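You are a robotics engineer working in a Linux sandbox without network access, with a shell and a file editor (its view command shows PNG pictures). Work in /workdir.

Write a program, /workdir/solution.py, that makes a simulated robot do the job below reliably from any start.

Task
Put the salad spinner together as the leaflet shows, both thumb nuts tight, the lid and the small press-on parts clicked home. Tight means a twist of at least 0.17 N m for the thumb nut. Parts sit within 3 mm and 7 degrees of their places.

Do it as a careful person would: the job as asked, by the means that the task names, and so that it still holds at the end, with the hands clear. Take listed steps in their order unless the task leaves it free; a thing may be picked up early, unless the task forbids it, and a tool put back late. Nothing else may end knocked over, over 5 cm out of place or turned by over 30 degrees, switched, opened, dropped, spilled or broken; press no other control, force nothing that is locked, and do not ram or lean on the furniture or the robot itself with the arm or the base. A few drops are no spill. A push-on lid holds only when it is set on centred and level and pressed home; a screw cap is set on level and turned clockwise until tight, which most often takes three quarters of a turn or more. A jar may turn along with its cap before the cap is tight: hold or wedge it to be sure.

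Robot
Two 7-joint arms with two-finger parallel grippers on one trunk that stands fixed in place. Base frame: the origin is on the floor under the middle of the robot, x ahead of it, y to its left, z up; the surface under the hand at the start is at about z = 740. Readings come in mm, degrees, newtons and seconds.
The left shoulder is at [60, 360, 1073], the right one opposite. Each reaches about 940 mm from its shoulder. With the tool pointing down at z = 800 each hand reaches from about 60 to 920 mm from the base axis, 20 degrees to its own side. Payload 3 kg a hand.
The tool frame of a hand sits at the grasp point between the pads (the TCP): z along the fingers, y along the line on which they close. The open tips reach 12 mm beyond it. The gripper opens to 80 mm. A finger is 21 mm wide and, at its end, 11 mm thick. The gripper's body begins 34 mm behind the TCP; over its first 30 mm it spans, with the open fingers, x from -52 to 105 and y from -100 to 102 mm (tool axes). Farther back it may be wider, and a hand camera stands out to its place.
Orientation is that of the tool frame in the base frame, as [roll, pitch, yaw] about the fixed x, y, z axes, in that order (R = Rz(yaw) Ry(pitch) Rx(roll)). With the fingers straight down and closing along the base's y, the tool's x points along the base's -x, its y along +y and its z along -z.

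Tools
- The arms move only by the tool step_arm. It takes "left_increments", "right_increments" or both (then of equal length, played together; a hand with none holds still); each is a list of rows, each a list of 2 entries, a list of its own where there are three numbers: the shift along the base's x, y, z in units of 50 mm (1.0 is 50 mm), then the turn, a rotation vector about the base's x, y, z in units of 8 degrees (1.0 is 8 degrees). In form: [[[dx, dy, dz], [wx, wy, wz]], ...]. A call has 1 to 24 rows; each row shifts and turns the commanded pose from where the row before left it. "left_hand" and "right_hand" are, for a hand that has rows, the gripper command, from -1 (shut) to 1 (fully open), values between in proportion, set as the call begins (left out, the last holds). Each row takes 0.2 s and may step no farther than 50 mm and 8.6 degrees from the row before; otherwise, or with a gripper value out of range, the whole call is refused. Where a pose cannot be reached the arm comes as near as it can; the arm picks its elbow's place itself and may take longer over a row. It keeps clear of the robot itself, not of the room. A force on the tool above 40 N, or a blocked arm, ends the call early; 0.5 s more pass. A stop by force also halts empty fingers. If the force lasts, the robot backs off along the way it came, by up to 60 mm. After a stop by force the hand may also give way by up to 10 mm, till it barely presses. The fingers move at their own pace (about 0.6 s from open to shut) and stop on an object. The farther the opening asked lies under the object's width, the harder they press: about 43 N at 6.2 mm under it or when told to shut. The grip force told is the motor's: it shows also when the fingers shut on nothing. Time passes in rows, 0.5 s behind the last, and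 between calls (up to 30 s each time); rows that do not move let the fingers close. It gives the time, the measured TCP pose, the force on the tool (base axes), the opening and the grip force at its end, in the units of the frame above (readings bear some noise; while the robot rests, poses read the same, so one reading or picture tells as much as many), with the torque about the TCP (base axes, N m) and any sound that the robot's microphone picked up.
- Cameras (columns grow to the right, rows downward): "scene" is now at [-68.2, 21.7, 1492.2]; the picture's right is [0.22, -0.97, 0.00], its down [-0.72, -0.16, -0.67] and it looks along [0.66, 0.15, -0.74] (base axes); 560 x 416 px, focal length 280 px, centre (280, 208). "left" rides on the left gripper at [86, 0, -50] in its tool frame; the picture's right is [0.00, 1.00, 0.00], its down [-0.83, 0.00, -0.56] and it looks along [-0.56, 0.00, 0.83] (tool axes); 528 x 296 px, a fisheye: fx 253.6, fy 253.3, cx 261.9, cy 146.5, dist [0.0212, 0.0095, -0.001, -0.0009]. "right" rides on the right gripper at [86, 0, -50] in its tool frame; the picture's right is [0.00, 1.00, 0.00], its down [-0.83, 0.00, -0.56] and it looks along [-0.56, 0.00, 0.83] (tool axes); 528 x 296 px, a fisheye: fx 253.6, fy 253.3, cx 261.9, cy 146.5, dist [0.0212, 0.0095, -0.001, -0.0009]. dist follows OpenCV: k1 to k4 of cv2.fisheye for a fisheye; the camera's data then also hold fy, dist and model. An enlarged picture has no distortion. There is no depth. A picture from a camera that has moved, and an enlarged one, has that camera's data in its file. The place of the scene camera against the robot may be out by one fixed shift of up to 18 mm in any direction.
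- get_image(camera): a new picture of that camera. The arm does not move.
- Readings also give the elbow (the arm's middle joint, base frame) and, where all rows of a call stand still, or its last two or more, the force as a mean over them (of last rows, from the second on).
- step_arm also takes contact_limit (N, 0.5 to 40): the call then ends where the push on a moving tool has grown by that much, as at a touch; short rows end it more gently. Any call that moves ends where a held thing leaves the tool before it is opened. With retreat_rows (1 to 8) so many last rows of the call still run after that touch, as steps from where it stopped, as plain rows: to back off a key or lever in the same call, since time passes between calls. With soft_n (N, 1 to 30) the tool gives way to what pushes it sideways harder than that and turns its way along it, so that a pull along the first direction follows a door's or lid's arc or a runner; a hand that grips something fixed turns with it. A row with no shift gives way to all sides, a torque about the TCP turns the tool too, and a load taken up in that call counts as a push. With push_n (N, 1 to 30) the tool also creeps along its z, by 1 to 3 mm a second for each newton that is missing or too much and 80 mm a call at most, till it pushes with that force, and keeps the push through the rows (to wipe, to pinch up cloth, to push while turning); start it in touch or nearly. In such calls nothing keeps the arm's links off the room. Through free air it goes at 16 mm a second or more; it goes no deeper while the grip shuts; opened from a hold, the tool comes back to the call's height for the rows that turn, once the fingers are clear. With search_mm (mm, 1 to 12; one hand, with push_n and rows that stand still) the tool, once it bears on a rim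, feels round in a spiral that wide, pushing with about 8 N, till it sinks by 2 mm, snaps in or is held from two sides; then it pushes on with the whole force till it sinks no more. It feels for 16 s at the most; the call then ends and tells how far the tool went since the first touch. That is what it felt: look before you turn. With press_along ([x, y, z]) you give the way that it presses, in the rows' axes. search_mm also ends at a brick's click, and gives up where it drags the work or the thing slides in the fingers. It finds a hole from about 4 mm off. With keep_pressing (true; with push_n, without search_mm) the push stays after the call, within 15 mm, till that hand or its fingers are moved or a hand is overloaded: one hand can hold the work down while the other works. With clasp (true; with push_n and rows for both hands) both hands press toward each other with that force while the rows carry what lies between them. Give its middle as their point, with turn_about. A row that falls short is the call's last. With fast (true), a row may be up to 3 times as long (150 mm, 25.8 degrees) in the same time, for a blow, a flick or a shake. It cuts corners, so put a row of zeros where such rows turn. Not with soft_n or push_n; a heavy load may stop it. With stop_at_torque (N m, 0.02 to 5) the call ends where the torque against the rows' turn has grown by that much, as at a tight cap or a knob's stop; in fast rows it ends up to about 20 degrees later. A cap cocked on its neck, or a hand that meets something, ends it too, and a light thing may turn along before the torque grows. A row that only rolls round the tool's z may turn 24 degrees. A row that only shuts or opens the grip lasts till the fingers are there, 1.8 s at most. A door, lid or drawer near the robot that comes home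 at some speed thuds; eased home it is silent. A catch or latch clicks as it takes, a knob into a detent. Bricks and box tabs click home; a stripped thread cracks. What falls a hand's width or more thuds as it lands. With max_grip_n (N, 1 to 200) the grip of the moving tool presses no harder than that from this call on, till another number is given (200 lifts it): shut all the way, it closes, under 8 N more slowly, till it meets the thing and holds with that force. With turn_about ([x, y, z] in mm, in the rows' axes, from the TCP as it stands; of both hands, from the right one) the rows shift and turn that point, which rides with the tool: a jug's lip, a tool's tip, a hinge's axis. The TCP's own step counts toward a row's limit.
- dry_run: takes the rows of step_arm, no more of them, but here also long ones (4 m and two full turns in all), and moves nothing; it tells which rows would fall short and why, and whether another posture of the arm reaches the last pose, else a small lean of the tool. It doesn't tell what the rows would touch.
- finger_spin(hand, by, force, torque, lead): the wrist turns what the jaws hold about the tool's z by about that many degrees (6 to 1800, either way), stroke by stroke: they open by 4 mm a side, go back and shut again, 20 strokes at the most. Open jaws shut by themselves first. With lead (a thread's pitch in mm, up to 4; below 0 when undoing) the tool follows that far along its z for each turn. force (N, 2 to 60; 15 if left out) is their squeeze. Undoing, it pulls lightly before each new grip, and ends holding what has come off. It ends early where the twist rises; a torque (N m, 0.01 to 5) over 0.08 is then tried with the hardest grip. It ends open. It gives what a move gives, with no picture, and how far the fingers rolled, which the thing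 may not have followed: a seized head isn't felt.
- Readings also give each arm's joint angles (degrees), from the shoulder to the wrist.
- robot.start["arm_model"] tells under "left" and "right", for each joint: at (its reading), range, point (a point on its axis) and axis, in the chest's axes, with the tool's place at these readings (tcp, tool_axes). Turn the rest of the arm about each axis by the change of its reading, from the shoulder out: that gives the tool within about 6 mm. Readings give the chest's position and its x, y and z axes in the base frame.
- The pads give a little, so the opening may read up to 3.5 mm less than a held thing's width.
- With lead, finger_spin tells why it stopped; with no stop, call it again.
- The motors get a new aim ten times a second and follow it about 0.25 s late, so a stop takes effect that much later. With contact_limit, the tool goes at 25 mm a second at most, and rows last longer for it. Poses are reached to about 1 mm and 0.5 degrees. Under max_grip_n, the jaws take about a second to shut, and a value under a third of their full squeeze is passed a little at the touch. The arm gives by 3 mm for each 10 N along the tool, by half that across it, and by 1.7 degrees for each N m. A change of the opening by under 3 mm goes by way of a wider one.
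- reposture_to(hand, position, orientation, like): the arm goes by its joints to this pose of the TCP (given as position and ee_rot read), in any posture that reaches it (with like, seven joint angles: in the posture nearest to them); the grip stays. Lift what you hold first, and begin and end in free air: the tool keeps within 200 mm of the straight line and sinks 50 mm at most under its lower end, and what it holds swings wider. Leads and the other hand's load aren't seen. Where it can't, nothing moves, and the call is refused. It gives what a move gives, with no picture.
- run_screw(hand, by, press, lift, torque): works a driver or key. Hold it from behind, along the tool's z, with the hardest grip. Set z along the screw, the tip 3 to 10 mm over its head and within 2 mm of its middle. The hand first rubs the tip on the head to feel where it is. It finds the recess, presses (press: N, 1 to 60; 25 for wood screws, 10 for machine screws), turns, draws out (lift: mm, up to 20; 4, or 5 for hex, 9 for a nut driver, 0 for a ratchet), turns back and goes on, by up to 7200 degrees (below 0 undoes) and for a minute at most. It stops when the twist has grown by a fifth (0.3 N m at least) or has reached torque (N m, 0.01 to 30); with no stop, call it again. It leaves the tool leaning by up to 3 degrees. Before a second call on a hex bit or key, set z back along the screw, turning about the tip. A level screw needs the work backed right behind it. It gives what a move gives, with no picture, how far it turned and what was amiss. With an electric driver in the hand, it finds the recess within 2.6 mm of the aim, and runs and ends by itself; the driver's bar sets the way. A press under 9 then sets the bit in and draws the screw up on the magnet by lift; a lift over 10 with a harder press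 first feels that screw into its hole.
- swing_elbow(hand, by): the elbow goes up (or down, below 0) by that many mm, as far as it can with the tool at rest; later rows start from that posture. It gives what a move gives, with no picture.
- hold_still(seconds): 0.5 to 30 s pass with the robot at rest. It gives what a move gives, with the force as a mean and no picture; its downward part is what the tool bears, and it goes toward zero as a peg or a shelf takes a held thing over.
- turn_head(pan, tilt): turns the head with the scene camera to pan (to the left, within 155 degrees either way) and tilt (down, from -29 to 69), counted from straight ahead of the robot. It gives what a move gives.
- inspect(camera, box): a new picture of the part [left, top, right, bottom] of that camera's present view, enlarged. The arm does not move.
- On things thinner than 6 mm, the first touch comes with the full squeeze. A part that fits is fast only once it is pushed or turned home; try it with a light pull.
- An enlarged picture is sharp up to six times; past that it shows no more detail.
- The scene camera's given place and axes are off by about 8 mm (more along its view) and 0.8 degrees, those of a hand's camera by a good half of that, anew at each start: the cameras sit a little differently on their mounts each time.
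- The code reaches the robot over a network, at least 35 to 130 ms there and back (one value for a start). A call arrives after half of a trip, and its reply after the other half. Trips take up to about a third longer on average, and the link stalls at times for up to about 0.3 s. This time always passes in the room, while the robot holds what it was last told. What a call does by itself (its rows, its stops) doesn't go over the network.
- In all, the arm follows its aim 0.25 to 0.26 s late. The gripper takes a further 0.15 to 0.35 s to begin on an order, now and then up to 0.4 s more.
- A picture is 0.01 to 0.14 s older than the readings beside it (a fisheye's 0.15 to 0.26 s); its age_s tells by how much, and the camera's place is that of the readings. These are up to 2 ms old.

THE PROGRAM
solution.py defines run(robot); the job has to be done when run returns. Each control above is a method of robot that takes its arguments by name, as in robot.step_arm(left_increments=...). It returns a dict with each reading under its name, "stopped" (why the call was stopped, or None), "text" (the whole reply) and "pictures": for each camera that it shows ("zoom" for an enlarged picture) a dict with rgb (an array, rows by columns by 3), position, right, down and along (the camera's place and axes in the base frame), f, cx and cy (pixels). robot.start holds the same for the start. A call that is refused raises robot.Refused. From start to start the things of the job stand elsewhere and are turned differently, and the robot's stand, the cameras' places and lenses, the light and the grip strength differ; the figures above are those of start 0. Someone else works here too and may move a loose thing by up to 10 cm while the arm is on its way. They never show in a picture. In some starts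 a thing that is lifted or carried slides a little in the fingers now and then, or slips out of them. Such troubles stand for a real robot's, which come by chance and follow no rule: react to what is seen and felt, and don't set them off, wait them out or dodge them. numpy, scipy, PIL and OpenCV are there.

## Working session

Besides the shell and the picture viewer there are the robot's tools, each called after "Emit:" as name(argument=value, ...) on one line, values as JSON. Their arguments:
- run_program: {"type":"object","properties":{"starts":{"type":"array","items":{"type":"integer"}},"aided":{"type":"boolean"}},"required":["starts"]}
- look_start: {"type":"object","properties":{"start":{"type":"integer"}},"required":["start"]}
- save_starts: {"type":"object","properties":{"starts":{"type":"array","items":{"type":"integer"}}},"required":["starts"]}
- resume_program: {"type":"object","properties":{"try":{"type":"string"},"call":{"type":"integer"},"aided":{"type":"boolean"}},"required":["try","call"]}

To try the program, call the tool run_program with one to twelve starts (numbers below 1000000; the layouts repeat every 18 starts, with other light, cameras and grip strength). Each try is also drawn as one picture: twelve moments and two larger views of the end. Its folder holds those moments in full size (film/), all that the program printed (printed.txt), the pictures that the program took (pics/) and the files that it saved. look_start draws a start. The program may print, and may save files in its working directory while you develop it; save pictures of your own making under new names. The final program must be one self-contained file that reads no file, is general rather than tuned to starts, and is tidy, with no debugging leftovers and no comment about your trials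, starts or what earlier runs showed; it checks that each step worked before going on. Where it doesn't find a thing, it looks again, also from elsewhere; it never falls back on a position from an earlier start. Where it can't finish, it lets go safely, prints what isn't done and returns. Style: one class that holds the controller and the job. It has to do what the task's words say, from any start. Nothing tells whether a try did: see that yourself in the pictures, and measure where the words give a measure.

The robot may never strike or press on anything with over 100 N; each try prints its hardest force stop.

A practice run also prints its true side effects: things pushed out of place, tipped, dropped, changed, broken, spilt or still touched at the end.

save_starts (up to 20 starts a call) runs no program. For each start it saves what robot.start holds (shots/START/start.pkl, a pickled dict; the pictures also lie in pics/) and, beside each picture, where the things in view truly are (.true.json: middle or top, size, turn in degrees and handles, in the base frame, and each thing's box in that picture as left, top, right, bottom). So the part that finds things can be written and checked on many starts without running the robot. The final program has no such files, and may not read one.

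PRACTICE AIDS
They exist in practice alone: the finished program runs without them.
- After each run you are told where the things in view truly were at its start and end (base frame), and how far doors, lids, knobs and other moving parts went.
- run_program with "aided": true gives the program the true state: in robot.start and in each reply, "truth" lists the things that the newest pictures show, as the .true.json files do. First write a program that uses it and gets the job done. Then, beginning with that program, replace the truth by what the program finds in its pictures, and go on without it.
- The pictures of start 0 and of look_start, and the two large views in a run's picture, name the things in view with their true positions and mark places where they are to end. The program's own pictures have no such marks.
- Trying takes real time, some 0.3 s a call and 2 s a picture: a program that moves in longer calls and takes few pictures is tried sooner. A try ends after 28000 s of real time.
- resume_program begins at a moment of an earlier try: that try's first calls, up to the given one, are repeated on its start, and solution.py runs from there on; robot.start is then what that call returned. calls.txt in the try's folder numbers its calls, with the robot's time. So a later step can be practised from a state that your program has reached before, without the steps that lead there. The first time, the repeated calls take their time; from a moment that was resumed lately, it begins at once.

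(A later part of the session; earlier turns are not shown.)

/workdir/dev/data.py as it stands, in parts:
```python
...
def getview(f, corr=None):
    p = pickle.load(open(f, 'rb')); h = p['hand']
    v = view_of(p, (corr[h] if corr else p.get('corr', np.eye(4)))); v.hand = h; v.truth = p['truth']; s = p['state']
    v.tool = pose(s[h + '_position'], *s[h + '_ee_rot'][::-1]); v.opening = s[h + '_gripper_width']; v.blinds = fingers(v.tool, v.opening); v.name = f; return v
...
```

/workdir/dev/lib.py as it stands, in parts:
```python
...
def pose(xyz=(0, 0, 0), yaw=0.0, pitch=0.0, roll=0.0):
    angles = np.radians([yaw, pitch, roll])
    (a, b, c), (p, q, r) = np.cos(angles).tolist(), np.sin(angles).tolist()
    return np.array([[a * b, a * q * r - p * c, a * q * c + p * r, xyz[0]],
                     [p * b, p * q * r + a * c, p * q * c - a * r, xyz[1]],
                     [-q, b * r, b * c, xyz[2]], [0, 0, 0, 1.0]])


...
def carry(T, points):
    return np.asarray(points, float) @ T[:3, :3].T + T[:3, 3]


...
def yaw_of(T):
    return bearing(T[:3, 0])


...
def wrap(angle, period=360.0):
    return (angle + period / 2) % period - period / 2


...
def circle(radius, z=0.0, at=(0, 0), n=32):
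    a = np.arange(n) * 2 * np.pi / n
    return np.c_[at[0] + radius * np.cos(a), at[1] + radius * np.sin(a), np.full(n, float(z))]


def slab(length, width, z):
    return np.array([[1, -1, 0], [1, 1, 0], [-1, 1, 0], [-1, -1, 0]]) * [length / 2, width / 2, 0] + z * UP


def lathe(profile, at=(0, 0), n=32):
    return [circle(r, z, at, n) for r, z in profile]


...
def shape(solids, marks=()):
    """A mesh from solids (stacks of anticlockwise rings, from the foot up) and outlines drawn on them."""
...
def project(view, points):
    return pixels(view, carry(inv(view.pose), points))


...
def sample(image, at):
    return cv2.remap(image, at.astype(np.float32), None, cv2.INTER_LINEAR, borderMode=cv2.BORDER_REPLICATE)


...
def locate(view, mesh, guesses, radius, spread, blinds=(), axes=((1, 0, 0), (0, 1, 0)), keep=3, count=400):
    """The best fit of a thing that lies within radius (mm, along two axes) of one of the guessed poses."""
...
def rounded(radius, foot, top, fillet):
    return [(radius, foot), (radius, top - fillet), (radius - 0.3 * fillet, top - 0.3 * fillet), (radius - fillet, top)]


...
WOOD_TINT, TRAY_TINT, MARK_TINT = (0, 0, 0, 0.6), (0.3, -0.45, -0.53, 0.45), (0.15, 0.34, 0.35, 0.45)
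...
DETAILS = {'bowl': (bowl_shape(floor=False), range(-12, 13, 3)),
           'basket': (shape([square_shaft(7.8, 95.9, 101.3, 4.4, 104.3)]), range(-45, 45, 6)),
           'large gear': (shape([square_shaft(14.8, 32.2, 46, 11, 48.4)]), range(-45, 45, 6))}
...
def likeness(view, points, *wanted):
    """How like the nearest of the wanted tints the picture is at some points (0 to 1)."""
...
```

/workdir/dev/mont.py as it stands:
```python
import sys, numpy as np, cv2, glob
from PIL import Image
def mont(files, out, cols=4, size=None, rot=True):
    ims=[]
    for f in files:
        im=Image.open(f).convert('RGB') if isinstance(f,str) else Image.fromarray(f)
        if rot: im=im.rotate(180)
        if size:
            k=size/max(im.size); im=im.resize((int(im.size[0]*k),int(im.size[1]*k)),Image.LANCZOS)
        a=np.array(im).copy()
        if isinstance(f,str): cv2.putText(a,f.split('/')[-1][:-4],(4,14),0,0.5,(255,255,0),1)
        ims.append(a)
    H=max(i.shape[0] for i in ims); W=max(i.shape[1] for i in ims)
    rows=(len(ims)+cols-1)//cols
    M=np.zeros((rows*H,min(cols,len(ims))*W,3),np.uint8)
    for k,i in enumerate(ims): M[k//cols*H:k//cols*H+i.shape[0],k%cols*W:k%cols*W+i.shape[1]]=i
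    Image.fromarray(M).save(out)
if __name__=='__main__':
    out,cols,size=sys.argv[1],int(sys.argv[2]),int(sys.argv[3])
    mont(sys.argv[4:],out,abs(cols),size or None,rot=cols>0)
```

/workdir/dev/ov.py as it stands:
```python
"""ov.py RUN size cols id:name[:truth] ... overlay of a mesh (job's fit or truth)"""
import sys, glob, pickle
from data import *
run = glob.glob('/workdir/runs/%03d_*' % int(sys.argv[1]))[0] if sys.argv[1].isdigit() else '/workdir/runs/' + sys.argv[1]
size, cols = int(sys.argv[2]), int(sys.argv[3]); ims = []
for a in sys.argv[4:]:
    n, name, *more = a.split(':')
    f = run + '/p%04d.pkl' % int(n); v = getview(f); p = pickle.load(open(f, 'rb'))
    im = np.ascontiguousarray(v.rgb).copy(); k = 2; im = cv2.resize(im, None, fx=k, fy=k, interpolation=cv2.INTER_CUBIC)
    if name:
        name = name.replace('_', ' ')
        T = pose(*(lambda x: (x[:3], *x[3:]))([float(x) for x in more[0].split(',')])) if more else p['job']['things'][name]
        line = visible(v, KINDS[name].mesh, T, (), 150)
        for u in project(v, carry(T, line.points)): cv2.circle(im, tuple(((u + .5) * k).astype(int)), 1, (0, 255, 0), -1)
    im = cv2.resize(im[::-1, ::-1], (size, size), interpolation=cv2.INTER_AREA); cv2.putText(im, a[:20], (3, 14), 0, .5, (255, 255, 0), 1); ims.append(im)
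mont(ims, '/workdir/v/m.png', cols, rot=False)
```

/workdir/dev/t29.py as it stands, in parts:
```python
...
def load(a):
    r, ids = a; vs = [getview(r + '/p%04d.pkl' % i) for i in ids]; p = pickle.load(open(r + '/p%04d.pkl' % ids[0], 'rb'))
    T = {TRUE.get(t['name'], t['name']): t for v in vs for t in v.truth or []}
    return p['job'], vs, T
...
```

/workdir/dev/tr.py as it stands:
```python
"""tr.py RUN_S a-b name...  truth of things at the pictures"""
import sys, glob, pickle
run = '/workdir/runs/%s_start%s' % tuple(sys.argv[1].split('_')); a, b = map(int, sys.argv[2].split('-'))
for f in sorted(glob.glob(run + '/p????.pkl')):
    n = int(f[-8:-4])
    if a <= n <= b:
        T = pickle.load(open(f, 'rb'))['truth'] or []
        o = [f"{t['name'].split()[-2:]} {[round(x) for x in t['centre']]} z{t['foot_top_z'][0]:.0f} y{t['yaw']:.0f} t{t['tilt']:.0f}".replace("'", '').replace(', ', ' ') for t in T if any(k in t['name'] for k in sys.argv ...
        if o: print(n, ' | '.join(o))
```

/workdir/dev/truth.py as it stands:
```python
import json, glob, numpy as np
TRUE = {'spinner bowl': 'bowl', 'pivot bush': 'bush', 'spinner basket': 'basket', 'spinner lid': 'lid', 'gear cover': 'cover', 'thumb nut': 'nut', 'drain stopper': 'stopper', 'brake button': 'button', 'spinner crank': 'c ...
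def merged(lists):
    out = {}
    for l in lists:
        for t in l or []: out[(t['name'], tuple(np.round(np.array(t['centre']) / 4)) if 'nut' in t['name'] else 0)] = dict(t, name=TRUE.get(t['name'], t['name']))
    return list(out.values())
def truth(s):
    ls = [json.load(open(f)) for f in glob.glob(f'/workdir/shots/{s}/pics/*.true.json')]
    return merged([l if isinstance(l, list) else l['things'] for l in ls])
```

View /workdir/v/m.png

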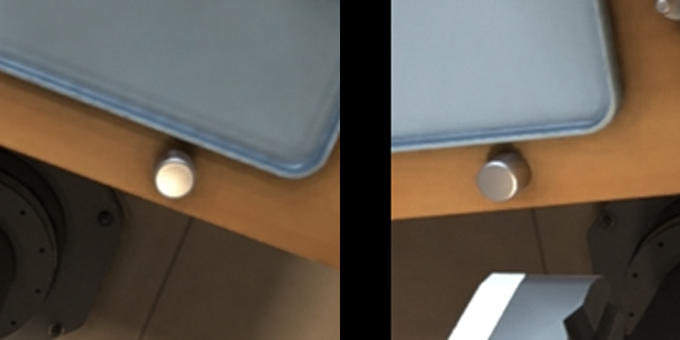

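```bash
cd /workdir/dev; python - <<'E'
import glob,re
for r in sorted(glob.glob('/workdir/runs/0[34]*_start*')):
    try: L=open(r+'/log.txt').read().split('\n')
    except OSError: continue
    drop=-99; prev=''
    for l in L:
        m=re.match(r'#(\d+) (\d+)s',l)
        if not m: continue
        if 'DROP' in l: drop=int(m[1])
        if 'FAILED' in l and ('slipped' in l or 'left the tool' in l) and int(m[1])-drop>4: print(r.split('/')[-1].replace('start',''),m[1],l.split('FAILED ')[1].split(' the ')[0],'|',' '.join(prev.split()[2:7])[:70])
        if '] F [' in l: prev=l
E
python lg.py 048_65 50-62 | cut -c1-150; python lg.py 048_58 150-247 "/sink|check|press|FAILED|snap|pop" | cut -c1-170
```

```text
039_8 233 small gear | l travel<bring<insert<insert<assemble<run< [534.5, -4.9, 873.1]
043_1 241 idler gear | l travel<put_down<fetch<put_in<insert<inse [628.5, -0.8, 956.8]
043_14 595 crank | r travel<put_down<fetch<put_in<insert<inse [524.2, -293.4, 955.1]
046_28 174 idler gear | l travel<aim<put_in<insert<insert<assemble [618.1, -49.0, 955.2]
046_28 285 cover | l travel<aim<put_in<insert<insert<assemble [689.7, -114.6, 972.0]
047_34 118 lid | l travel<aim<put_in<insert<insert<assemble [556.1, 437.9, 923.5]
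047_39 76 bush | l settle<aim<put_in<insert<insert<assemble [586.6, 151.6, 807.8]
047_44 106 basket | l travel<aim<put_in<insert<insert<assemble [773.0, 483.9, 964.4]
048_63 280 cover | l travel<aim<aim<put_in<insert<insert<asse [598.8, 255.2, 906.3]
048_63 281 cover | l travel<look_on_top<recover<recover<assem [598.6, 255.6, 905.6]
048_65 62 bush | l travel<aim<aim<put_in<insert<insert<asse [674.2, 219.6, 902.2]
#50 l swing_elbow lift_elbow<lift_elbow [507.3 -175.9 897] [180 0.1 -45.4] F [-0.8 0.3 0.1] w 26.1 
#51 l swing_elbow lift_elbow<lift_elbow [507.3 -175.9 897] [179.9 0.1 -45.4] F [-0.5 -0.2 -1] w 26.1 
#52 l travel<fetch [504 -179 807.1] [180 0 -45.4] F [0.5 0.2 1] w 26.1 
#53 l travel<fetch [507.3 -177.6 805.6] [179.9 0.1 -45.4] F [-0.2 0.1 -0.3] w 26.1 
#54 locate stopper [513.4 -178.9 744 0.] moved [6.9 -0.9 0 0.] score 0.18 281 
#54 locate nut 1 [506.8 -179.2 744 1.6] moved [0.3 -1.2 0 0 0 1.6] score 0.25 335 
#54 locate nut 1 [506.8 -185.6 754.8 43.5 90 0.] moved [-6.7 -7.6 0 0 0 -136.5] score 0.37 288 
#54 locate nut 1 [506.8 -179.2 744 1.6] moved [0.3 -1.2 0 0 0 1.6] score 0.25 335 
#56 l sink<grasp [510.6 -178.3 770.5] [-179.8 -0.1 -43.3] F [-0.9 0.2 0.3] w 26.1 
#59 l sink<grasp [508.3 -178.7 765.8] [-179.8 -0.1 -42.7] F [0.1 -0.2 0.8] w 26.1 
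#60 l squeeze<close_on [508.2 -178.8 765.8] [-179.8 -0.1 -42.7] F [0.5 0.1 -1.1] w 14.4 
#61 l travel<aim [508.5 -178.5 795.2] [-179.8 -0.1 -42.7] F [-0.2 -0.3 -0.3] w 14.4 
#62 l travel<aim [674.2 219.6 902.2] [179.7 -0.2 -16] F [0.9 -0.3 -0.1] w 0.1 
#62 FAILED bush the bush slipped out of the fingers [([631 176 755] [746 764] 178 90)] 
#150 l sink<grasp [677.5 473.6 772.3] [180 0.2 -70.6] F [0.3 1.4 -0.8] w 24.2 
#157 l sink<aim [722.9 126.8 891] [-179.9 0.4 -168] F [-0.7 -1.4 -1.6] w 13.5 
#163 l sink<work_in [723.7 126.4 860.6] [178.8 0.3 -168.5] F [1.2 0 2.5] w 13.9 
#165 l press<insert [724.1 126.3 886.7] [179.9 0 -168.2] F [0.5 0 0.2] w 22 
#166 l squeeze<press [724.1 126.2 886.9] [179.9 0 -168.2] F [-0.6 0.9 -0.3] w 23.9 
#167 l press<insert [716.7 188.5 869.8] [-179.9 -0.1 -4.5] F [0.1 0.4 -0.2] w 23.9 
#168 l press<insert [716.1 191.2 869.9] [179.9 0.3 -12.3] F [0.5 0.8 1.4] w 23.9 
#169 l sink<press [717.1 191.4 863.5] [-179.9 0.2 -12.3] F [0.9 -0.8 1.7] w 23.9 {'stopped': 'row 6 (left hand): TOUCH'} 
#170 l sink<press [717 190.7 863.3] [-179.5 -0.1 -12.2] F [-0.2 -1.3 1.6] w 23.9 {'stopped': 'row 4 (left hand): TOUCH'} 
#171 l sink<press [716.6 190.1 863.5] [179.8 -0.4 -12.3] F [-1.8 -0.5 3.6] w 23.9 {'stopped': 'row 6 (left hand): TOUCH'} 
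#172 l check<insert [716.1 190.8 933] [179.5 0 -12.3] F [0 0.1 -0.5] w 24.1 
#173 l inspect picture<check [716.1 190.8 933] [179.5 0 -12.3] F [0 0.1 -0.5] w 24.1 
#173 FAILED lid the lid does not sit at home [([708 191 871] [824 917] 165 4)] 
#179 l sink<grasp [722.5 123.7 864.6] [179.6 0 9] F [0.5 -0.4 0.1] w 24.1 
#181 l sink<grasp [720.4 125.9 860.7] [-179.8 0 9] F [-0.2 0.5 0.2] w 24.1 
#187 l sink<put_down [703.1 439.2 780.7] [-179.9 -0.1 123.6] F [-0.4 0.2 -1.8] w 13.6 
#188 l sink<put_down [703.2 439.1 775] [-179.9 -0.1 123.5] F [0.8 0 -1] w 13.6 {'stopped': 'row 4 (left hand): TOUCH'} 
#219 l sink<grasp [703.1 440.9 775.7] [-180 -0.1 124.1] F [0.3 -0.2 0] w 24.3 
#221 l sink<grasp [703 438.7 772.6] [-180 -0.1 124.1] F [0.3 -0.4 0.1] w 24.3 
#228 l sink<aim [774.4 192.3 891.6] [179.9 -0.3 86.6] F [-0.1 0.4 -1.4] w 13.9 
#230 l sink<work_in [774.5 190.4 870.1] [-179.9 -0.6 86.5] F [0.2 -0.3 -0.5] w 13.9 {'stopped': 'row 7 (left hand): TOUCH'} 
#234 l sink<work_in [775.2 191 865] [179.8 -0.6 86.5] F [0.8 -1.6 -1.5] w 13.9 {'stopped': 'row 4 (left hand): TOUCH'} 
#237 l sink<work_in [774.5 190.9 863.9] [-179.4 -0.6 86.3] F [1 -0.6 -0.2] w 13.9 {'stopped': 'row 3 (left hand): TOUCH'} 
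#239 l press<insert [773.4 192.1 893.7] [-180 -0.3 86.3] F [0 0 -0.8] w 21.5 
#240 l squeeze<press [773.4 192 893.7] [-180 -0.3 86.3] F [-0.3 -0.7 -0.2] w 23.7 
#241 l press<insert [711.1 199.4 870.8] [-180 -0.3 62.6] F [0.1 0.1 -0.1] w 23.7 
#242 l sink<press [711.4 199.6 863.4] [-179.9 -0.2 62.8] F [-1.4 0.4 1.4] w 24 {'stopped': 'row 5 (left hand): TOUCH'} 
#243 l sink<press [711.8 199.7 863.5] [179.9 0.1 62.3] F [-0.3 0.3 1.1] w 24 {'stopped': 'row 5 (left hand): TOUCH'} 
#244 l sink<press [711.6 198.6 863.6] [179.9 0.1 62.3] F [-0.1 0 2.3] w 23.9 {'stopped': 'row 6 (left hand): TOUCH'} 
#245 l check<insert [709.8 198.8 931.8] [179.8 0.2 62.3] F [-0.2 0.3 1.7] w 23.9 
#246 l inspect picture<check [709.8 198.8 931.8] [179.8 0.2 62.3] F [-0.2 0.3 1.7] w 23.9 
#246 FAILED lid the lid does not sit at home [([707 190 871] [823 918] -118 4)] 
```

```bash
cd /workdir/dev; python lg.py 048_58 28-47 70-310 "/bowl|locate lid|FITTED|PLAN lid" | cut -c1-150; python tr.py 048_58 70-310 bowl | awk '{print $1,$4,$5,$8}' | uniq -f1; grep "found bowl" ../runs/048_start58/log.txt
```

```text
#38 locate lid [620.8 447.8 744.1 -94.8] moved [4.4 0.4 4.1 0 0 0.6] score 0.82 380 
#38 locate lid [616.6 454.2 744.2 -94.9] moved [0.2 6.9 4.2 0 0 0.6] score 0.85 373 
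#38 locate lid [610.1 448.7 744.3 -94.7] moved [-6.3 1.4 4.3 0 0 0.8] score 0.83 378 
#38 locate lid [615.3 443.1 744.1 -94.8] moved [-1.2 -4.2 4.1 0 0 0.7] score 0.85 392 
#78 locate bowl [708.5 192.4 740 174.9] moved [-0.8 -0.6 0 0 0 0.1] score 0.55 400 
#118 FITTED bush clicks 0 [708.7 193 748.1 174.6] [([709 194 756] [748 764] 8 0)] 
#138 FITTED basket clicks 0 [708.9 191.9 749.6 -15.] [([708 193 802] [749 854] -8 0)] 
#140 locate detail bowl [707.9 191.8 740 167.8] moved [-0.4 -0.8 0 0 0 -6.8] score 0.69 400 
#140 PLAN lid [615.1 448.2 740 -94.5] cost 2.5 ('left' array([677.3 473.4 772  -70.5 0  -180.]) (0 0) None) 
#146 locate lid [614.8 448.9 740 -94.6] moved [-0.3 0.8 0 0 0 85.4] score 0.83 378 
#156 locate lid [707.9 192 867.4 167.8 -0.2 -0.1] moved [0.9 -0.5 0.1 0 -0.2 -0.2] score 0.85 314 
#156 locate lid [707.4 192.7 866.9 167.3 0 -0.3] moved [0.4 0.2 5.7 0.1 -0.4 -0.7] score 0.69 314 
#173 locate lid [708.2 193.3 832.7 164.9 -0.7 -3.9] moved [0.3 1.5 5.3 3.9 -0.2 -2.9] score 0.84 383 
#173 PLAN lid [708.2 193.3 832.7 164.9 -0.7 -3.9] cost 4.2 ('left' array([721.4 125.5 860.2 8.9 0  180.]) (0 0) None) 
#178 locate lid [708.2 193.3 832.6 164.9 -0.8 -3.9] moved [-0.1 0 -0.1 0 0.1 0.] score 0.87 375 
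#214 locate detail bowl [707.1 192.5 740 -117.5] moved [-0.8 0.5 0 0 0 -6.9] score 0.58 400 
#214 PLAN lid [648.6 399 740 -80.] cost 2.8 ('left' array([702.5 439  772  124  0  180.]) (0 0) None) 
#218 locate lid [649.1 399.5 740 -80.] moved [0.6 0.5 0 0 0 100.] score 0.86 365 
#227 locate lid [707 191.9 868 -117.4 -0 -0.1] moved [-0.1 -0.5 0.4 -0.2 0.1 0.1] score 0.75 326 
#227 locate lid [707.3 191.9 868.2 -117.4 0.1 -0.] moved [0.2 -0.5 6.6 -0.1] score 0.75 326 
#246 locate lid [707.5 192.1 832.7 -117.6 3.7 -1.5] moved [0.4 -0.4 5.3 4 -0.4 -0.1] score 0.88 379 
#246 PLAN lid [707.5 192.1 832.7 -117.6 3.7 -1.5] cost 3.4 ('left' array([774.4 188.7 865  86.4 0  180.]) (0 0) None) 
#249 locate lid [708.1 192.2 833.3 -117.6 3.7 -1.5] moved [0.5 0.1 0.6 -0 0 0.1] score 0.82 377 
#285 locate detail bowl [706.2 192.7 740 173.2] moved [0.2 -0.4 0 0 0 -8.] score 0.64 400 
#285 PLAN lid [649.3 399 740 -80.2] cost 2.8 ('left' array([703.3 438.8 772  123.8 -0  180.]) (0 0) None) 
#289 locate lid [650.1 399.8 740 -80.1] moved [0.8 0.8 0 0 0 99.9] score 0.81 374 
#299 locate lid [706.6 192.4 867.1 172.7 -0.1 -0.] moved [0.4 -0.5 0.2 -0.1 0.1 -0.1] score 0.83 329 
#299 locate lid [706.5 192.3 867.2 172.7 -0 0.] moved [0.4 -0.5 6.3 -0.1 0.1 -0.1] score 0.83 329 
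#305 locate lid [706.2 193.1 827.5 173.3 -0.1 0.1] moved [-0 0.4 0.1 -0.1 0.1 0.1] score 0.86 376 
#305 FITTED lid clicks 0 [706.2 193.1 827.4 173.3] [([706 194 866] [827 904] 173 0)] 
#308 locate lid [706.6 193 827.4 173.3] moved [0.4 -0.1 0 0.] score 0.90 385 
78 [710 198 y175
173 [709 198 y175
246 [708 198 y175
305 [707 198 y175
#52 92s    found bowl [708.7 192.4 740.  174.9   0.    0. ]
```

```bash
cd /workdir/dev; python ov.py 048_start58 500 2 140:bowl:707.9,191.8,740,167.8 285:bowl:706.2,192.7,740,173.2 214:bowl:707.1,192.5,740,-117.5 78:bowl:708.5,192.4,740,174.9
```

```text
(no output)
```

View /workdir/v/m.png

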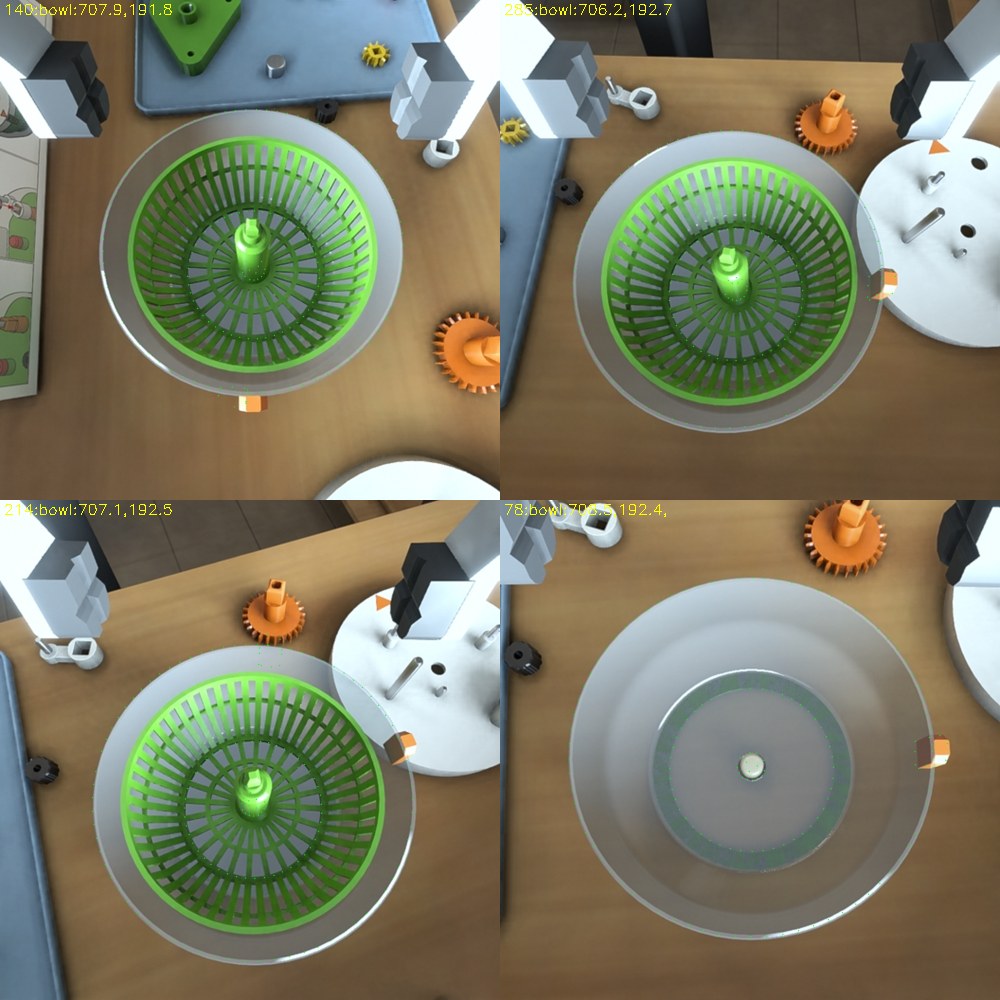

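```bash
cd /workdir/dev; export OMP_NUM_THREADS=1 OPENBLAS_NUM_THREADS=1; cat > t38.py <<'E'
"""the bowl's key"""
from data import *
KEY = shape([[slab(width, 7.7, z) + [0, -97.7, 0] for width, z in ((15.5, 74), (15.5, 94), (8, 100))]])
RIM = shape([lathe(rounded(4, 8.3, 9, .2))], [circle(94, 99.5, n=96)])
def key_fit(view, bowl):
    fits = [locate(view, KEY, [bowl @ pose(yaw=side + turn) for turn in range(0, 30, 2)], 1, [0.5, 0.5, 0, 0, 0, 3], keep=2, count=100) for side in range(0, 360, 30)]
    for f in fits:
        at = carry(f.pose, [(x, -97.7, z) for x in (-4, 0, 4) for z in (88, 94, 99)])
        t = sample(view.tone, project(view, at[None]))[0]
        f.colour = float(np.median(t[:, 0] - t[:, 2])); f.like = likeness(view, at[None], MARK_TINT).mean()
    return sorted(fits, key=lambda f: -f.score)
for r in sorted(glob.glob('/workdir/runs/04[678]_start*')):
    cur = None
    for l in open(r + '/log.txt'):
        if 'INSERT' in l: cur = l.strip().split('INSERT ')[1]
        if cur == 'lid' and 'inspect picture<sight_seat' in l:
            f = r + '/p%04d.pkl' % int(l.split()[0][1:]); v = getview(f); was = pickle.load(open(f, 'rb'))['job']['things']['bowl']
            t = [t for t in v.truth if t['name'] == 'spinner bowl']
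            if not t: continue
            t0 = time.time(); g = locate(v, DETAILS['bowl'][0], [was @ pose(yaw=a) for a in range(-12, 13, 3)], 3.5, [3, 3, 0, 0, 0, 4], keep=4)
            fits = key_fit(v, g.pose); e = lambda f: wrap(yaw_of(f.pose) - t[0]['yaw']); other = [f for f in fits if abs(e(f)) > 12][0]
            print(r[-2:], '%+.1f %+.1f %.2f c%.2f l%.2f|%.2f c%.2f l%.2f' % (e(g), e(fits[0]), fits[0].score, fits[0].colour, fits[0].like, other.score, other.colour, other.like), end=';  ')
print(time.time() - t0)
E
timeout 550 python t38.py
```

```text
19 +0.5 +1.1 0.85 c0.63 l0.36|0.25 c0.36 l0.00;  20 -0.9 -0.4 0.68 c0.61 l0.19|0.26 c0.08 l0.00;  21 +0.3 -0.3 0.75 c1.31 l0.57|0.33 c0.69 l0.02;  24 +1.3 +0.7 0.80 c0.77 l0.34|0.38 c0.13 l0.00;  25 -0.0 -0.7 0.75 c0.69 l0.29|0.32 c1.00 l0.00;  27 +0.1 +0.6 0.81 c0.85 l0.35|0.25 c0.66 l0.02;  28 -0.1 -0.7 0.82 c1.27 l0.66|0.30 c0.29 l0.01;  29 -0.3 +0.1 0.70 c1.17 l0.48|0.36 c0.65 l0.01;  30 +0.5 +1.1 0.80 c0.81 l0.30|0.19 c0.69 l0.01;  31 -1.2 -0.6 0.78 c0.73 l0.08|0.30 c0.36 l0.00;  32 +0.8 +1.2 0.80 c1.16 l0.87|0.33 c0.62 l0.01;  33 -0.1 -0.9 0.79 c1.26 l0.55|0.27 c0.03 l0.00;  34 -0.1 +0.4 0.69 c0.81 l0.15|0.23 c0.61 l0.00;  34 -0.2 -0.7 0.70 c0.82 l0.17|0.23 c0.60 l0.00;  35 -0.7 -0.6 0.67 c0.75 l0.22|0.18 c0.56 l0.01;  36 -0.3 -0.8 0.65 c1.30 l0.65|0.38 c0.62 l0.01;  37 -1.0 -1.4 0.88 c0.50 l0.26|0.29 c0.08 l0.00;  40 +0.1 +0.5 0.61 c1.30 l0.52|0.27 c0.66 l0.01;  41 -0.5 -0.9 0.62 c1.31 l0.72|0.25 c0.60 l0.00;  42 +0.1 +0.6 0.72 c0.71 l0.21|0.35 c0.08 l0.00;  44 +0.5 +0.9 0.72 c0.68 l0.30|0.21 c0.40 l0.01;  46 +0.1 +0.5 0.66 c0.92 l0.27|0.30 c0.91 l0.09;  49 +0.4 -0.3 0.81 c1.00 l0.45|0.26 c0.43 l0.00;  50 -1.2 -0.8 0.65 c1.30 l0.64|0.40 c0.61 l0.02;  55 +1.2 +0.8 0.82 c0.84 l0.39|0.30 c0.65 l0.02;  55 +1.1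 +1.7 0.84 c0.81 l0.38|0.28 c0.66 l0.02;  56 +0.9 +0.2 0.80 c0.89 l0.42|0.28 c0.44 l0.01;  57 -0.3 -0.9 0.72 c1.18 l0.46|0.37 c0.68 l0.02;  58 -7.2 -1.0 0.70 c0.93 l0.31|0.30 c0.48 l0.01;  58 +67.5 -0.3 0.82 c0.37 l0.08|0.23 c0.14 l0.01;  58 -1.8 -0.8 0.81 c0.35 l0.16|0.27 c0.21 l0.00;  59 -0.6 -1.0 0.68 c1.19 l0.63|0.32 c0.66 l0.01;  60 -0.3 +0.2 0.80 c0.78 l0.34|0.42 c0.06 l0.00;  61 -0.1 +0.4 0.61 c0.56 l0.02|0.36 c0.92 l0.01;  62 -0.7 -0.2 0.79 c0.81 l0.32|0.21 c0.53 l0.01;  63 +0.1 +0.6 0.80 c0.80 l0.35|0.24 c0.60 l0.01;  64 -0.1 +0.3 0.74 c1.25 l0.61|0.34 c0.40 l0.01;  0.7460498809814453
```

```bash
cd /workdir/dev; python lg.py 048_60 135-270 "/detail|PLAN small|FAILED|locate small gear .*score 0.[5-9]" | cut -c1-140 | grep -v "744 \|740 "; python lg.py 048_60 135-270 "/PLAN small" | cut -c1-170; python tr.py 048_60 135-270 basket | awk '{print $1,$8}' | uniq -f1 | tr '\n' ' '; echo; python lg.py 048_57 180-290 "/detail|PLAN small|FAILED" | cut -c1-170;  python tr.py 048_57 180-290 basket | awk '{print $1,$8}' | uniq -f1 | tr '\n' ' '
```

```text
#159 locate small gear [597.9 234.3 880 171.6 0 0.1] moved [0.3 -0.3 -0 -0.1 -0.2 0.4] score 0.64 252 
#159 locate small gear [597.6 234.5 879.7 171.4 0.1 0.] moved [-0 -0 5.7 -0 -0.3 0.2] score 0.64 255 
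#159 locate detail basket [598 235 749.6 -99.5] moved [0.6 -0.2 0 0 0 2.] score 0.72 400 
#159 FAILED small gear there is no room to fit the small gear [([598 234 885] [880 890] 172 0)] 
#202 locate detail basket [597.4 235.2 749.6 -98.2] moved [-0.6 0.1 0 0 0 4.2] score 0.71 400 
#215 locate small gear [598.4 236 882.3 -98.2 -0.2 -0.1] moved [-0.9 0.7 -0.1 -0.4 0.3 -0.2] score 0.64 253 
#215 locate detail basket [597.2 235.3 749.6 -88.4] moved [-0.2 -0.1 0 0 0 12.8] score 0.65 400 
#215 FAILED small gear there is no room to fit the small gear [([598 236 887] [882 892] 82 0)] 
#260 locate detail basket [597.7 235.1 749.6 -98.1] moved [0.5 0.2 0 0 0 -6.7] score 0.72 400 
#144 PLAN small gear [490 440 740 112.5] cost 0.9 ('left' array([490  440  755  166.5 0  180.]) (0 0) None) 
#202 PLAN small gear [490.9 441.5 740 77.] cost 0.4 ('left' array([490.9 441.5 755  131  0  180.]) (0 0) None) 
#260 PLAN small gear [492.3 442.2 740 148.5] cost 0 ('left' array([492.3 442.2 755  22.5 0  180.]) (0 0) None) 
149 y-99 
#201 locate detail basket [586.9 153.4 749.6 -11.5] moved [-0.6 -0.3 0 0 0 -8.5] score 0.63 400 
#227 locate detail basket [587.6 153.7 749.6 -1.8] moved [0.9 0.4 0 0 0 12.6] score 0.67 400 
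#227 FAILED small gear there is no room to fit the small gear [([588 154 886] [881 891] 79 0)] 
#267 locate detail basket [587.2 153.4 749.6 -4.7] moved [-0.5 -0.2 0 0 0 0.3] score 0.65 400 
#267 PLAN small gear [593 -182.2 744 56.6] cost 0 ('left' array([593  -182.2 759  -33.4 0  180.]) (0 0) None) 
#283 locate detail basket [587.3 153.9 749.6 -5.4] moved [0.1 0.4 0 0 0 2.4] score 0.71 400 
201 y-95 
```

```bash
cd /workdir/dev; python lg.py 048_55 722-736 | cut -c1-150; python tr.py 048_55 715-740 cap | head -4; echo; python lg.py 048_58 404-416 | cut -c1-150; python tr.py 048_58 400-420 nut | head -3; echo; python lg.py 048_63 270-282 | cut -c1-170
```

```text
#722 l travel<fetch [549.5 22 949.2] [179.9 -0.5 74.9] F [-0.3 0.6 -0.4] w 30.1 
#723 l travel<fetch [514.8 -93.9 948.8] [-179.6 -0.1 -0.3] F [0.9 0.4 0.1] w 30.1 
#724 l swing_elbow lift_elbow<lift_elbow [515 -93.5 948.9] [-179.7 -0.1 0] F [-0.9 0.6 -0.3] w 30.1 
#725 l swing_elbow lift_elbow<lift_elbow [515.3 -93.8 949.3] [-179.7 -0.1 0] F [0.4 0.5 0.4] w 30.1 
#726 l travel<fetch [515 -96.1 799.9] [179.9 0 -0.5] F [-0.2 0.3 0.8] w 30.1 
#727 l travel<fetch [515 -95 794.9] [179.9 -0.1 0] F [-0.8 0.2 0.4] w 30.1 
#728 locate cap [515.5 -93.3 740 0.4] moved [0.6 2.1 0 0 0 0.4] score 0.45 302 
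#728 locate cap [513.9 -91.9 750.2 -16.1 90 0.] moved [-7.4 3.4 0 -0 -0 163.9] score 0.41 306 
#730 l sink<grasp [515 -93.1 764] [179.9 0 0.5] F [-1.1 0.5 1] w 30.1 {'stopped': 'row 7 (left hand): TOUCH'} 
#733 l sink<grasp [516.8 -93.8 764.1] [180 0.1 0.3] F [0.7 -0.4 -0.2] w 30.1 {'stopped': 'row 3 (left hand): TOUCH'} 
#734 l squeeze<close_on [516.2 -92.9 765.1] [-179.5 0.2 0.3] F [-0.9 0.8 2.3] w 0 
#735 l squeeze<close_on [516 -92.7 764.2] [-179.6 0.2 0.3] F [-0.3 0.2 2] w 33.7 
#735 FAILED cap the cap was not gripped [([515 -98 746] [740 753] 148 0)] 
721 [axle cap] [514 -94 746] z740 y150 t0
728 [axle cap] [514 -94 746] z740 y150 t0
739 [axle cap] [515 -98 746] z740 y148 t0

#404 l squeeze<let_go [705.9 194.3 878.2] [179.8 -16.3 -142.3] F [-0.1 -0.3 0.6] w 25.7 
#405 l check<insert [706.6 194.4 921.2] [179.7 -16.7 -142.3] F [-0.4 0 0.6] w 25.7 
#406 locate lid [706.1 194 827.4 172.8] moved [0.3 0.1 0 0 0 -0.2] score 0.80 277 
#406 locate cover [706.3 194.7 844.9 172.8 -0 0.1] moved [0.2 0.7 -0 -0.1 0 0.1] score 0.80 313 
#406 FITTED cover clicks 0 [706.1 194 844.9 172.8] [([692 204 859] [845 872] 173 0)] 
#406 INSERT nut 1 
#406 PLAN nut 1 [619.5 -153 744 -0.4] cost 0 ('left' array([619.5 -153  759.5 -0.4 0  180.]) (0 0) None) 
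#407 l travel<fetch [633.9 -90.4 948.3] [179.9 -2.9 38.3] F [0.6 0.3 0.9] w 31.7 
#408 l travel<fetch [619.9 -152.6 948.6] [-179.8 0 -0.5] F [0.3 0.4 -0.1] w 31.7 
#409 l travel<fetch [617.2 -155.4 803.7] [179.8 0.1 -0.4] F [0.7 0.1 -0.4] w 31.7 
#410 l travel<fetch [620.5 -152.2 799.6] [179.8 0.1 -0.3] F [0.2 0 -0.4] w 31.7 
#411 locate cap [621.6 -152.9 744 -2.1] moved [2 0.1 0 0 0 -2.1] score 0.43 301 
#411 locate cap [617.7 -153.3 754.2 7.4 90 0.] moved [-8.3 -0.3 0 -0 0 -172.6] score 0.50 305 
#411 locate nut 1 [620.8 -152.3 744 -1.] moved [1.2 0.7 0 0 0 -1.] score 0.67 335 
#411 locate nut 1 [618.3 -152.5 754.8 6.3 90 0.] moved [-8.3 0.6 0 0 0 -173.7] score 0.43 337 
#412 l sink<grasp [620.8 -152 763.7] [-179.8 0.2 -0.9] F [0.4 0.6 0.4] w 31.7 
#413 l sink<grasp [620.9 -151.5 759.8] [179.8 -0.3 -1.2] F [0.1 -0.5 -0.3] w 31.7 
#414 l squeeze<close_on [620.8 -151.5 759.7] [179.8 -0.3 -1.2] F [-0.1 1.4 -0.3] w 0 
#415 l squeeze<close_on [620.8 -151.5 759.8] [179.8 -0.3 -1.2] F [0.1 -0.1 0] w 36 
#415 FAILED nut 1 the nut 1 was not gripped [([616 29 747] [740 754] -9 0) ([632 -218 751] [744 758] 23 0)] 
406 [thumb nut] [616 29 747] z740 y-9 t0 | [thumb nut] [621 -152 751] z744 y21 t0
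411 [thumb nut] [616 29 747] z740 y-9 t0 | [thumb nut] [621 -152 751] z744 y21 t0
419 [thumb nut] [616 29 747] z740 y-9 t0 | [thumb nut] [632 -218 751] z744 y23 t0

#270 l squeeze<lift_elbow [599.7 254.2 969.3] [179.6 8 118] F [0.2 0.5 -0.3] w 0.2 
#270 FAILED cover the cover slipped out of the fingers [([591 240 859] [845 872] -92 0)] 
#271 l travel<look_on_top [580.6 254.6 999.4] [180 -24.1 -0.9] F [-0.1 -0.4 0.3] w 79.7 
#272 locate lid [598.2 255.3 827.4 -91.7] moved [-0.5 1.2 0 0 0 0.2] score 0.76 357 
#272 locate cover [599.1 256 844.5 -91.8 0.1 0.1] moved [0.8 0.7 -12.4 0.1 -0.1 -0.1] score 0.88 363 
#272 INSERT cover 
#272 PLAN cover [599.1 256 844.5 -91.8 0.1 0.1] cost 0.7 ('left' array([599  255.9 876.4 88.2 -8  180.]) (0 0) None) 
#273 l travel<fetch [599.2 255.4 948.4] [-179.7 -7.8 88.2] F [0.3 -0.1 0] w 29.5 
#274 l travel<fetch [598 256.7 932.9] [179.8 -7.9 88.2] F [-0.7 0.2 -0.3] w 29.5 
#275 l travel<fetch [599.7 255.8 916.1] [179.8 -7.9 88.2] F [-0.1 0.1 -0.2] w 29.5 
#276 locate cover [599.3 255.6 844.7 -91.9 0.2 0.1] moved [0.3 -0.4 0.2 0.1 0 -0.1] score 0.82 307 
#277 l sink<grasp [599.1 255.8 882.9] [-179.7 -8.2 87.8] F [0.5 1.1 0.5] w 29.5 
#278 l sink<grasp [599.2 254.8 876.8] [-179.7 -8.2 87.9] F [0.1 -0.4 -0.1] w 29.5 
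#279 l squeeze<close_on [599.2 254.7 876.8] [179.8 -8.3 88.4] F [0.7 0 0.1] w 17.9 
#280 l travel<aim [598.8 255.2 906.3] [179.8 -8.3 88.4] F [-0.4 -0.2 0.7] w 0.2 
#280 FAILED cover the cover slipped out of the fingers [([591 240 859] [845 872] -92 0)] 
#281 l travel<look_on_top [598.6 255.6 905.6] [179.8 -8.3 88.4] F [0 -0.2 -1.4] w 0.2 {'stopped': 'row 1 (left hand): the held thing left the tool'} 
#281 FAILED cover the left arm was stopped: stopped in row 1 (left hand): the held thing left the tool; the commanded pose is now the measured one [([591 240 859] [845 87
#282 l travel<look_on_top [598.8 255.6 936.8] [179.8 -8.3 88.4] F [0.4 -0.9 -0.5] w 0.2 
```

```bash
cd /workdir/dev; python - <<'E'
import glob,re,collections,numpy as np
D=collections.defaultdict(list)
for r in sorted(glob.glob('/workdir/runs/04[678]_start*')):
    L=open(r+'/log.txt').read().split('\n')
    for i,l in enumerate(L):
        if 'FITTED' in l and 'locate' in L[i-1]:
            name=l.split('FITTED ')[1].split(' clicks')[0]; p=L[i-1]
            mv=[float(x) for x in re.search(r'moved \[([^\]]*)\]',p)[1].split()]; s=float(re.search(r'score (\S+)',p)[1])
            D[name].append((np.hypot(*mv[:2]),mv[2],np.hypot(*mv[3:5]),s))
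for k,v in D.items():
    v=np.array(v); print(f'{k:11s}',len(v),'xy max %.1f'%v[:,0].max(),'z %.1f %.1f %.1f'%(v[:,1].min(),np.median(v[:,1]),v[:,1].max()),'lean max %.1f'%v[:,2].max(),'score min %.2f med %.2f'%(v[:,3].min(),np.median(v[:,3])))
E
for s in 56 57 58 63 64; do grep "inspect picture<look_on_top" ../runs/048_start$s/log.txt | cut -d' ' -f1 | tr '\n' ' '; echo; done; python tr.py 048_57 812-820 crank; python tr.py 048_58 850-853 crank;  python tr.py 048_64 716-720 crank; python tr.py 048_63 645-648 grip; python tr.py 048_56 679-682 grip
```

```text
bush        30 xy max 1.5 z -2.9 -1.2 -0.2 lean max 2.3 score min 0.66 med 0.85
basket      33 xy max 1.4 z -0.0 0.5 1.1 lean max 0.8 score min 0.68 med 0.77
lid         33 xy max 1.5 z -0.8 -0.2 0.6 lean max 0.5 score min 0.78 med 0.86
small gear  33 xy max 1.3 z -2.6 -1.0 0.6 lean max 3.1 score min 0.58 med 0.72
idler gear  33 xy max 0.6 z -1.1 -0.4 0.2 lean max 1.0 score min 0.64 med 0.72
large gear  33 xy max 1.3 z -1.4 -1.0 -0.4 lean max 1.0 score min 0.62 med 0.71
cover       33 xy max 2.0 z -1.2 -0.5 0.3 lean max 0.4 score min 0.71 med 0.85
button      32 xy max 1.8 z -2.2 -1.1 0.6 lean max 2.6 score min 0.85 med 0.92
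stopper     32 xy max 1.0 z -1.1 -0.6 0.4 lean max 2.5 score min 0.85 med 0.98
crank       29 xy max 1.3 z -0.1 0.3 1.3 lean max 3.8 score min 0.69 med 0.77
cap         29 xy max 1.6 z -1.4 0.7 2.1 lean max 3.7 score min 0.62 med 0.75
grip        27 xy max 1.4 z -1.5 -0.9 0.6 lean max 5.2 score min 0.74 med 0.91
#87 #680 
#384 #813 #821 #845 #958 #1077 #1211 #1330 
#78 #851 #875 #975 #1078 #1194 #1305 #1413 
#272 #284 #646 #653 #677 #783 #889 #1000 #1109 
#302 #718 #745 #857 #979 #1105 #1235 #1350 
813 [spinner crank] [629 178 895] z872 y-142 t20
815 [spinner crank] [629 178 895] z872 y-142 t20
819 [spinner crank] [629 178 895] z872 y-142 t20
851 [spinner crank] [657 207 896] z878 y-107 t9
718 [spinner crank] [530 138 896] z875 y-133 t15
646 [spinner grip] [611 180 901] z886 y-122 t3
680 [spinner grip] [665 104 902] z886 y-101 t3
```

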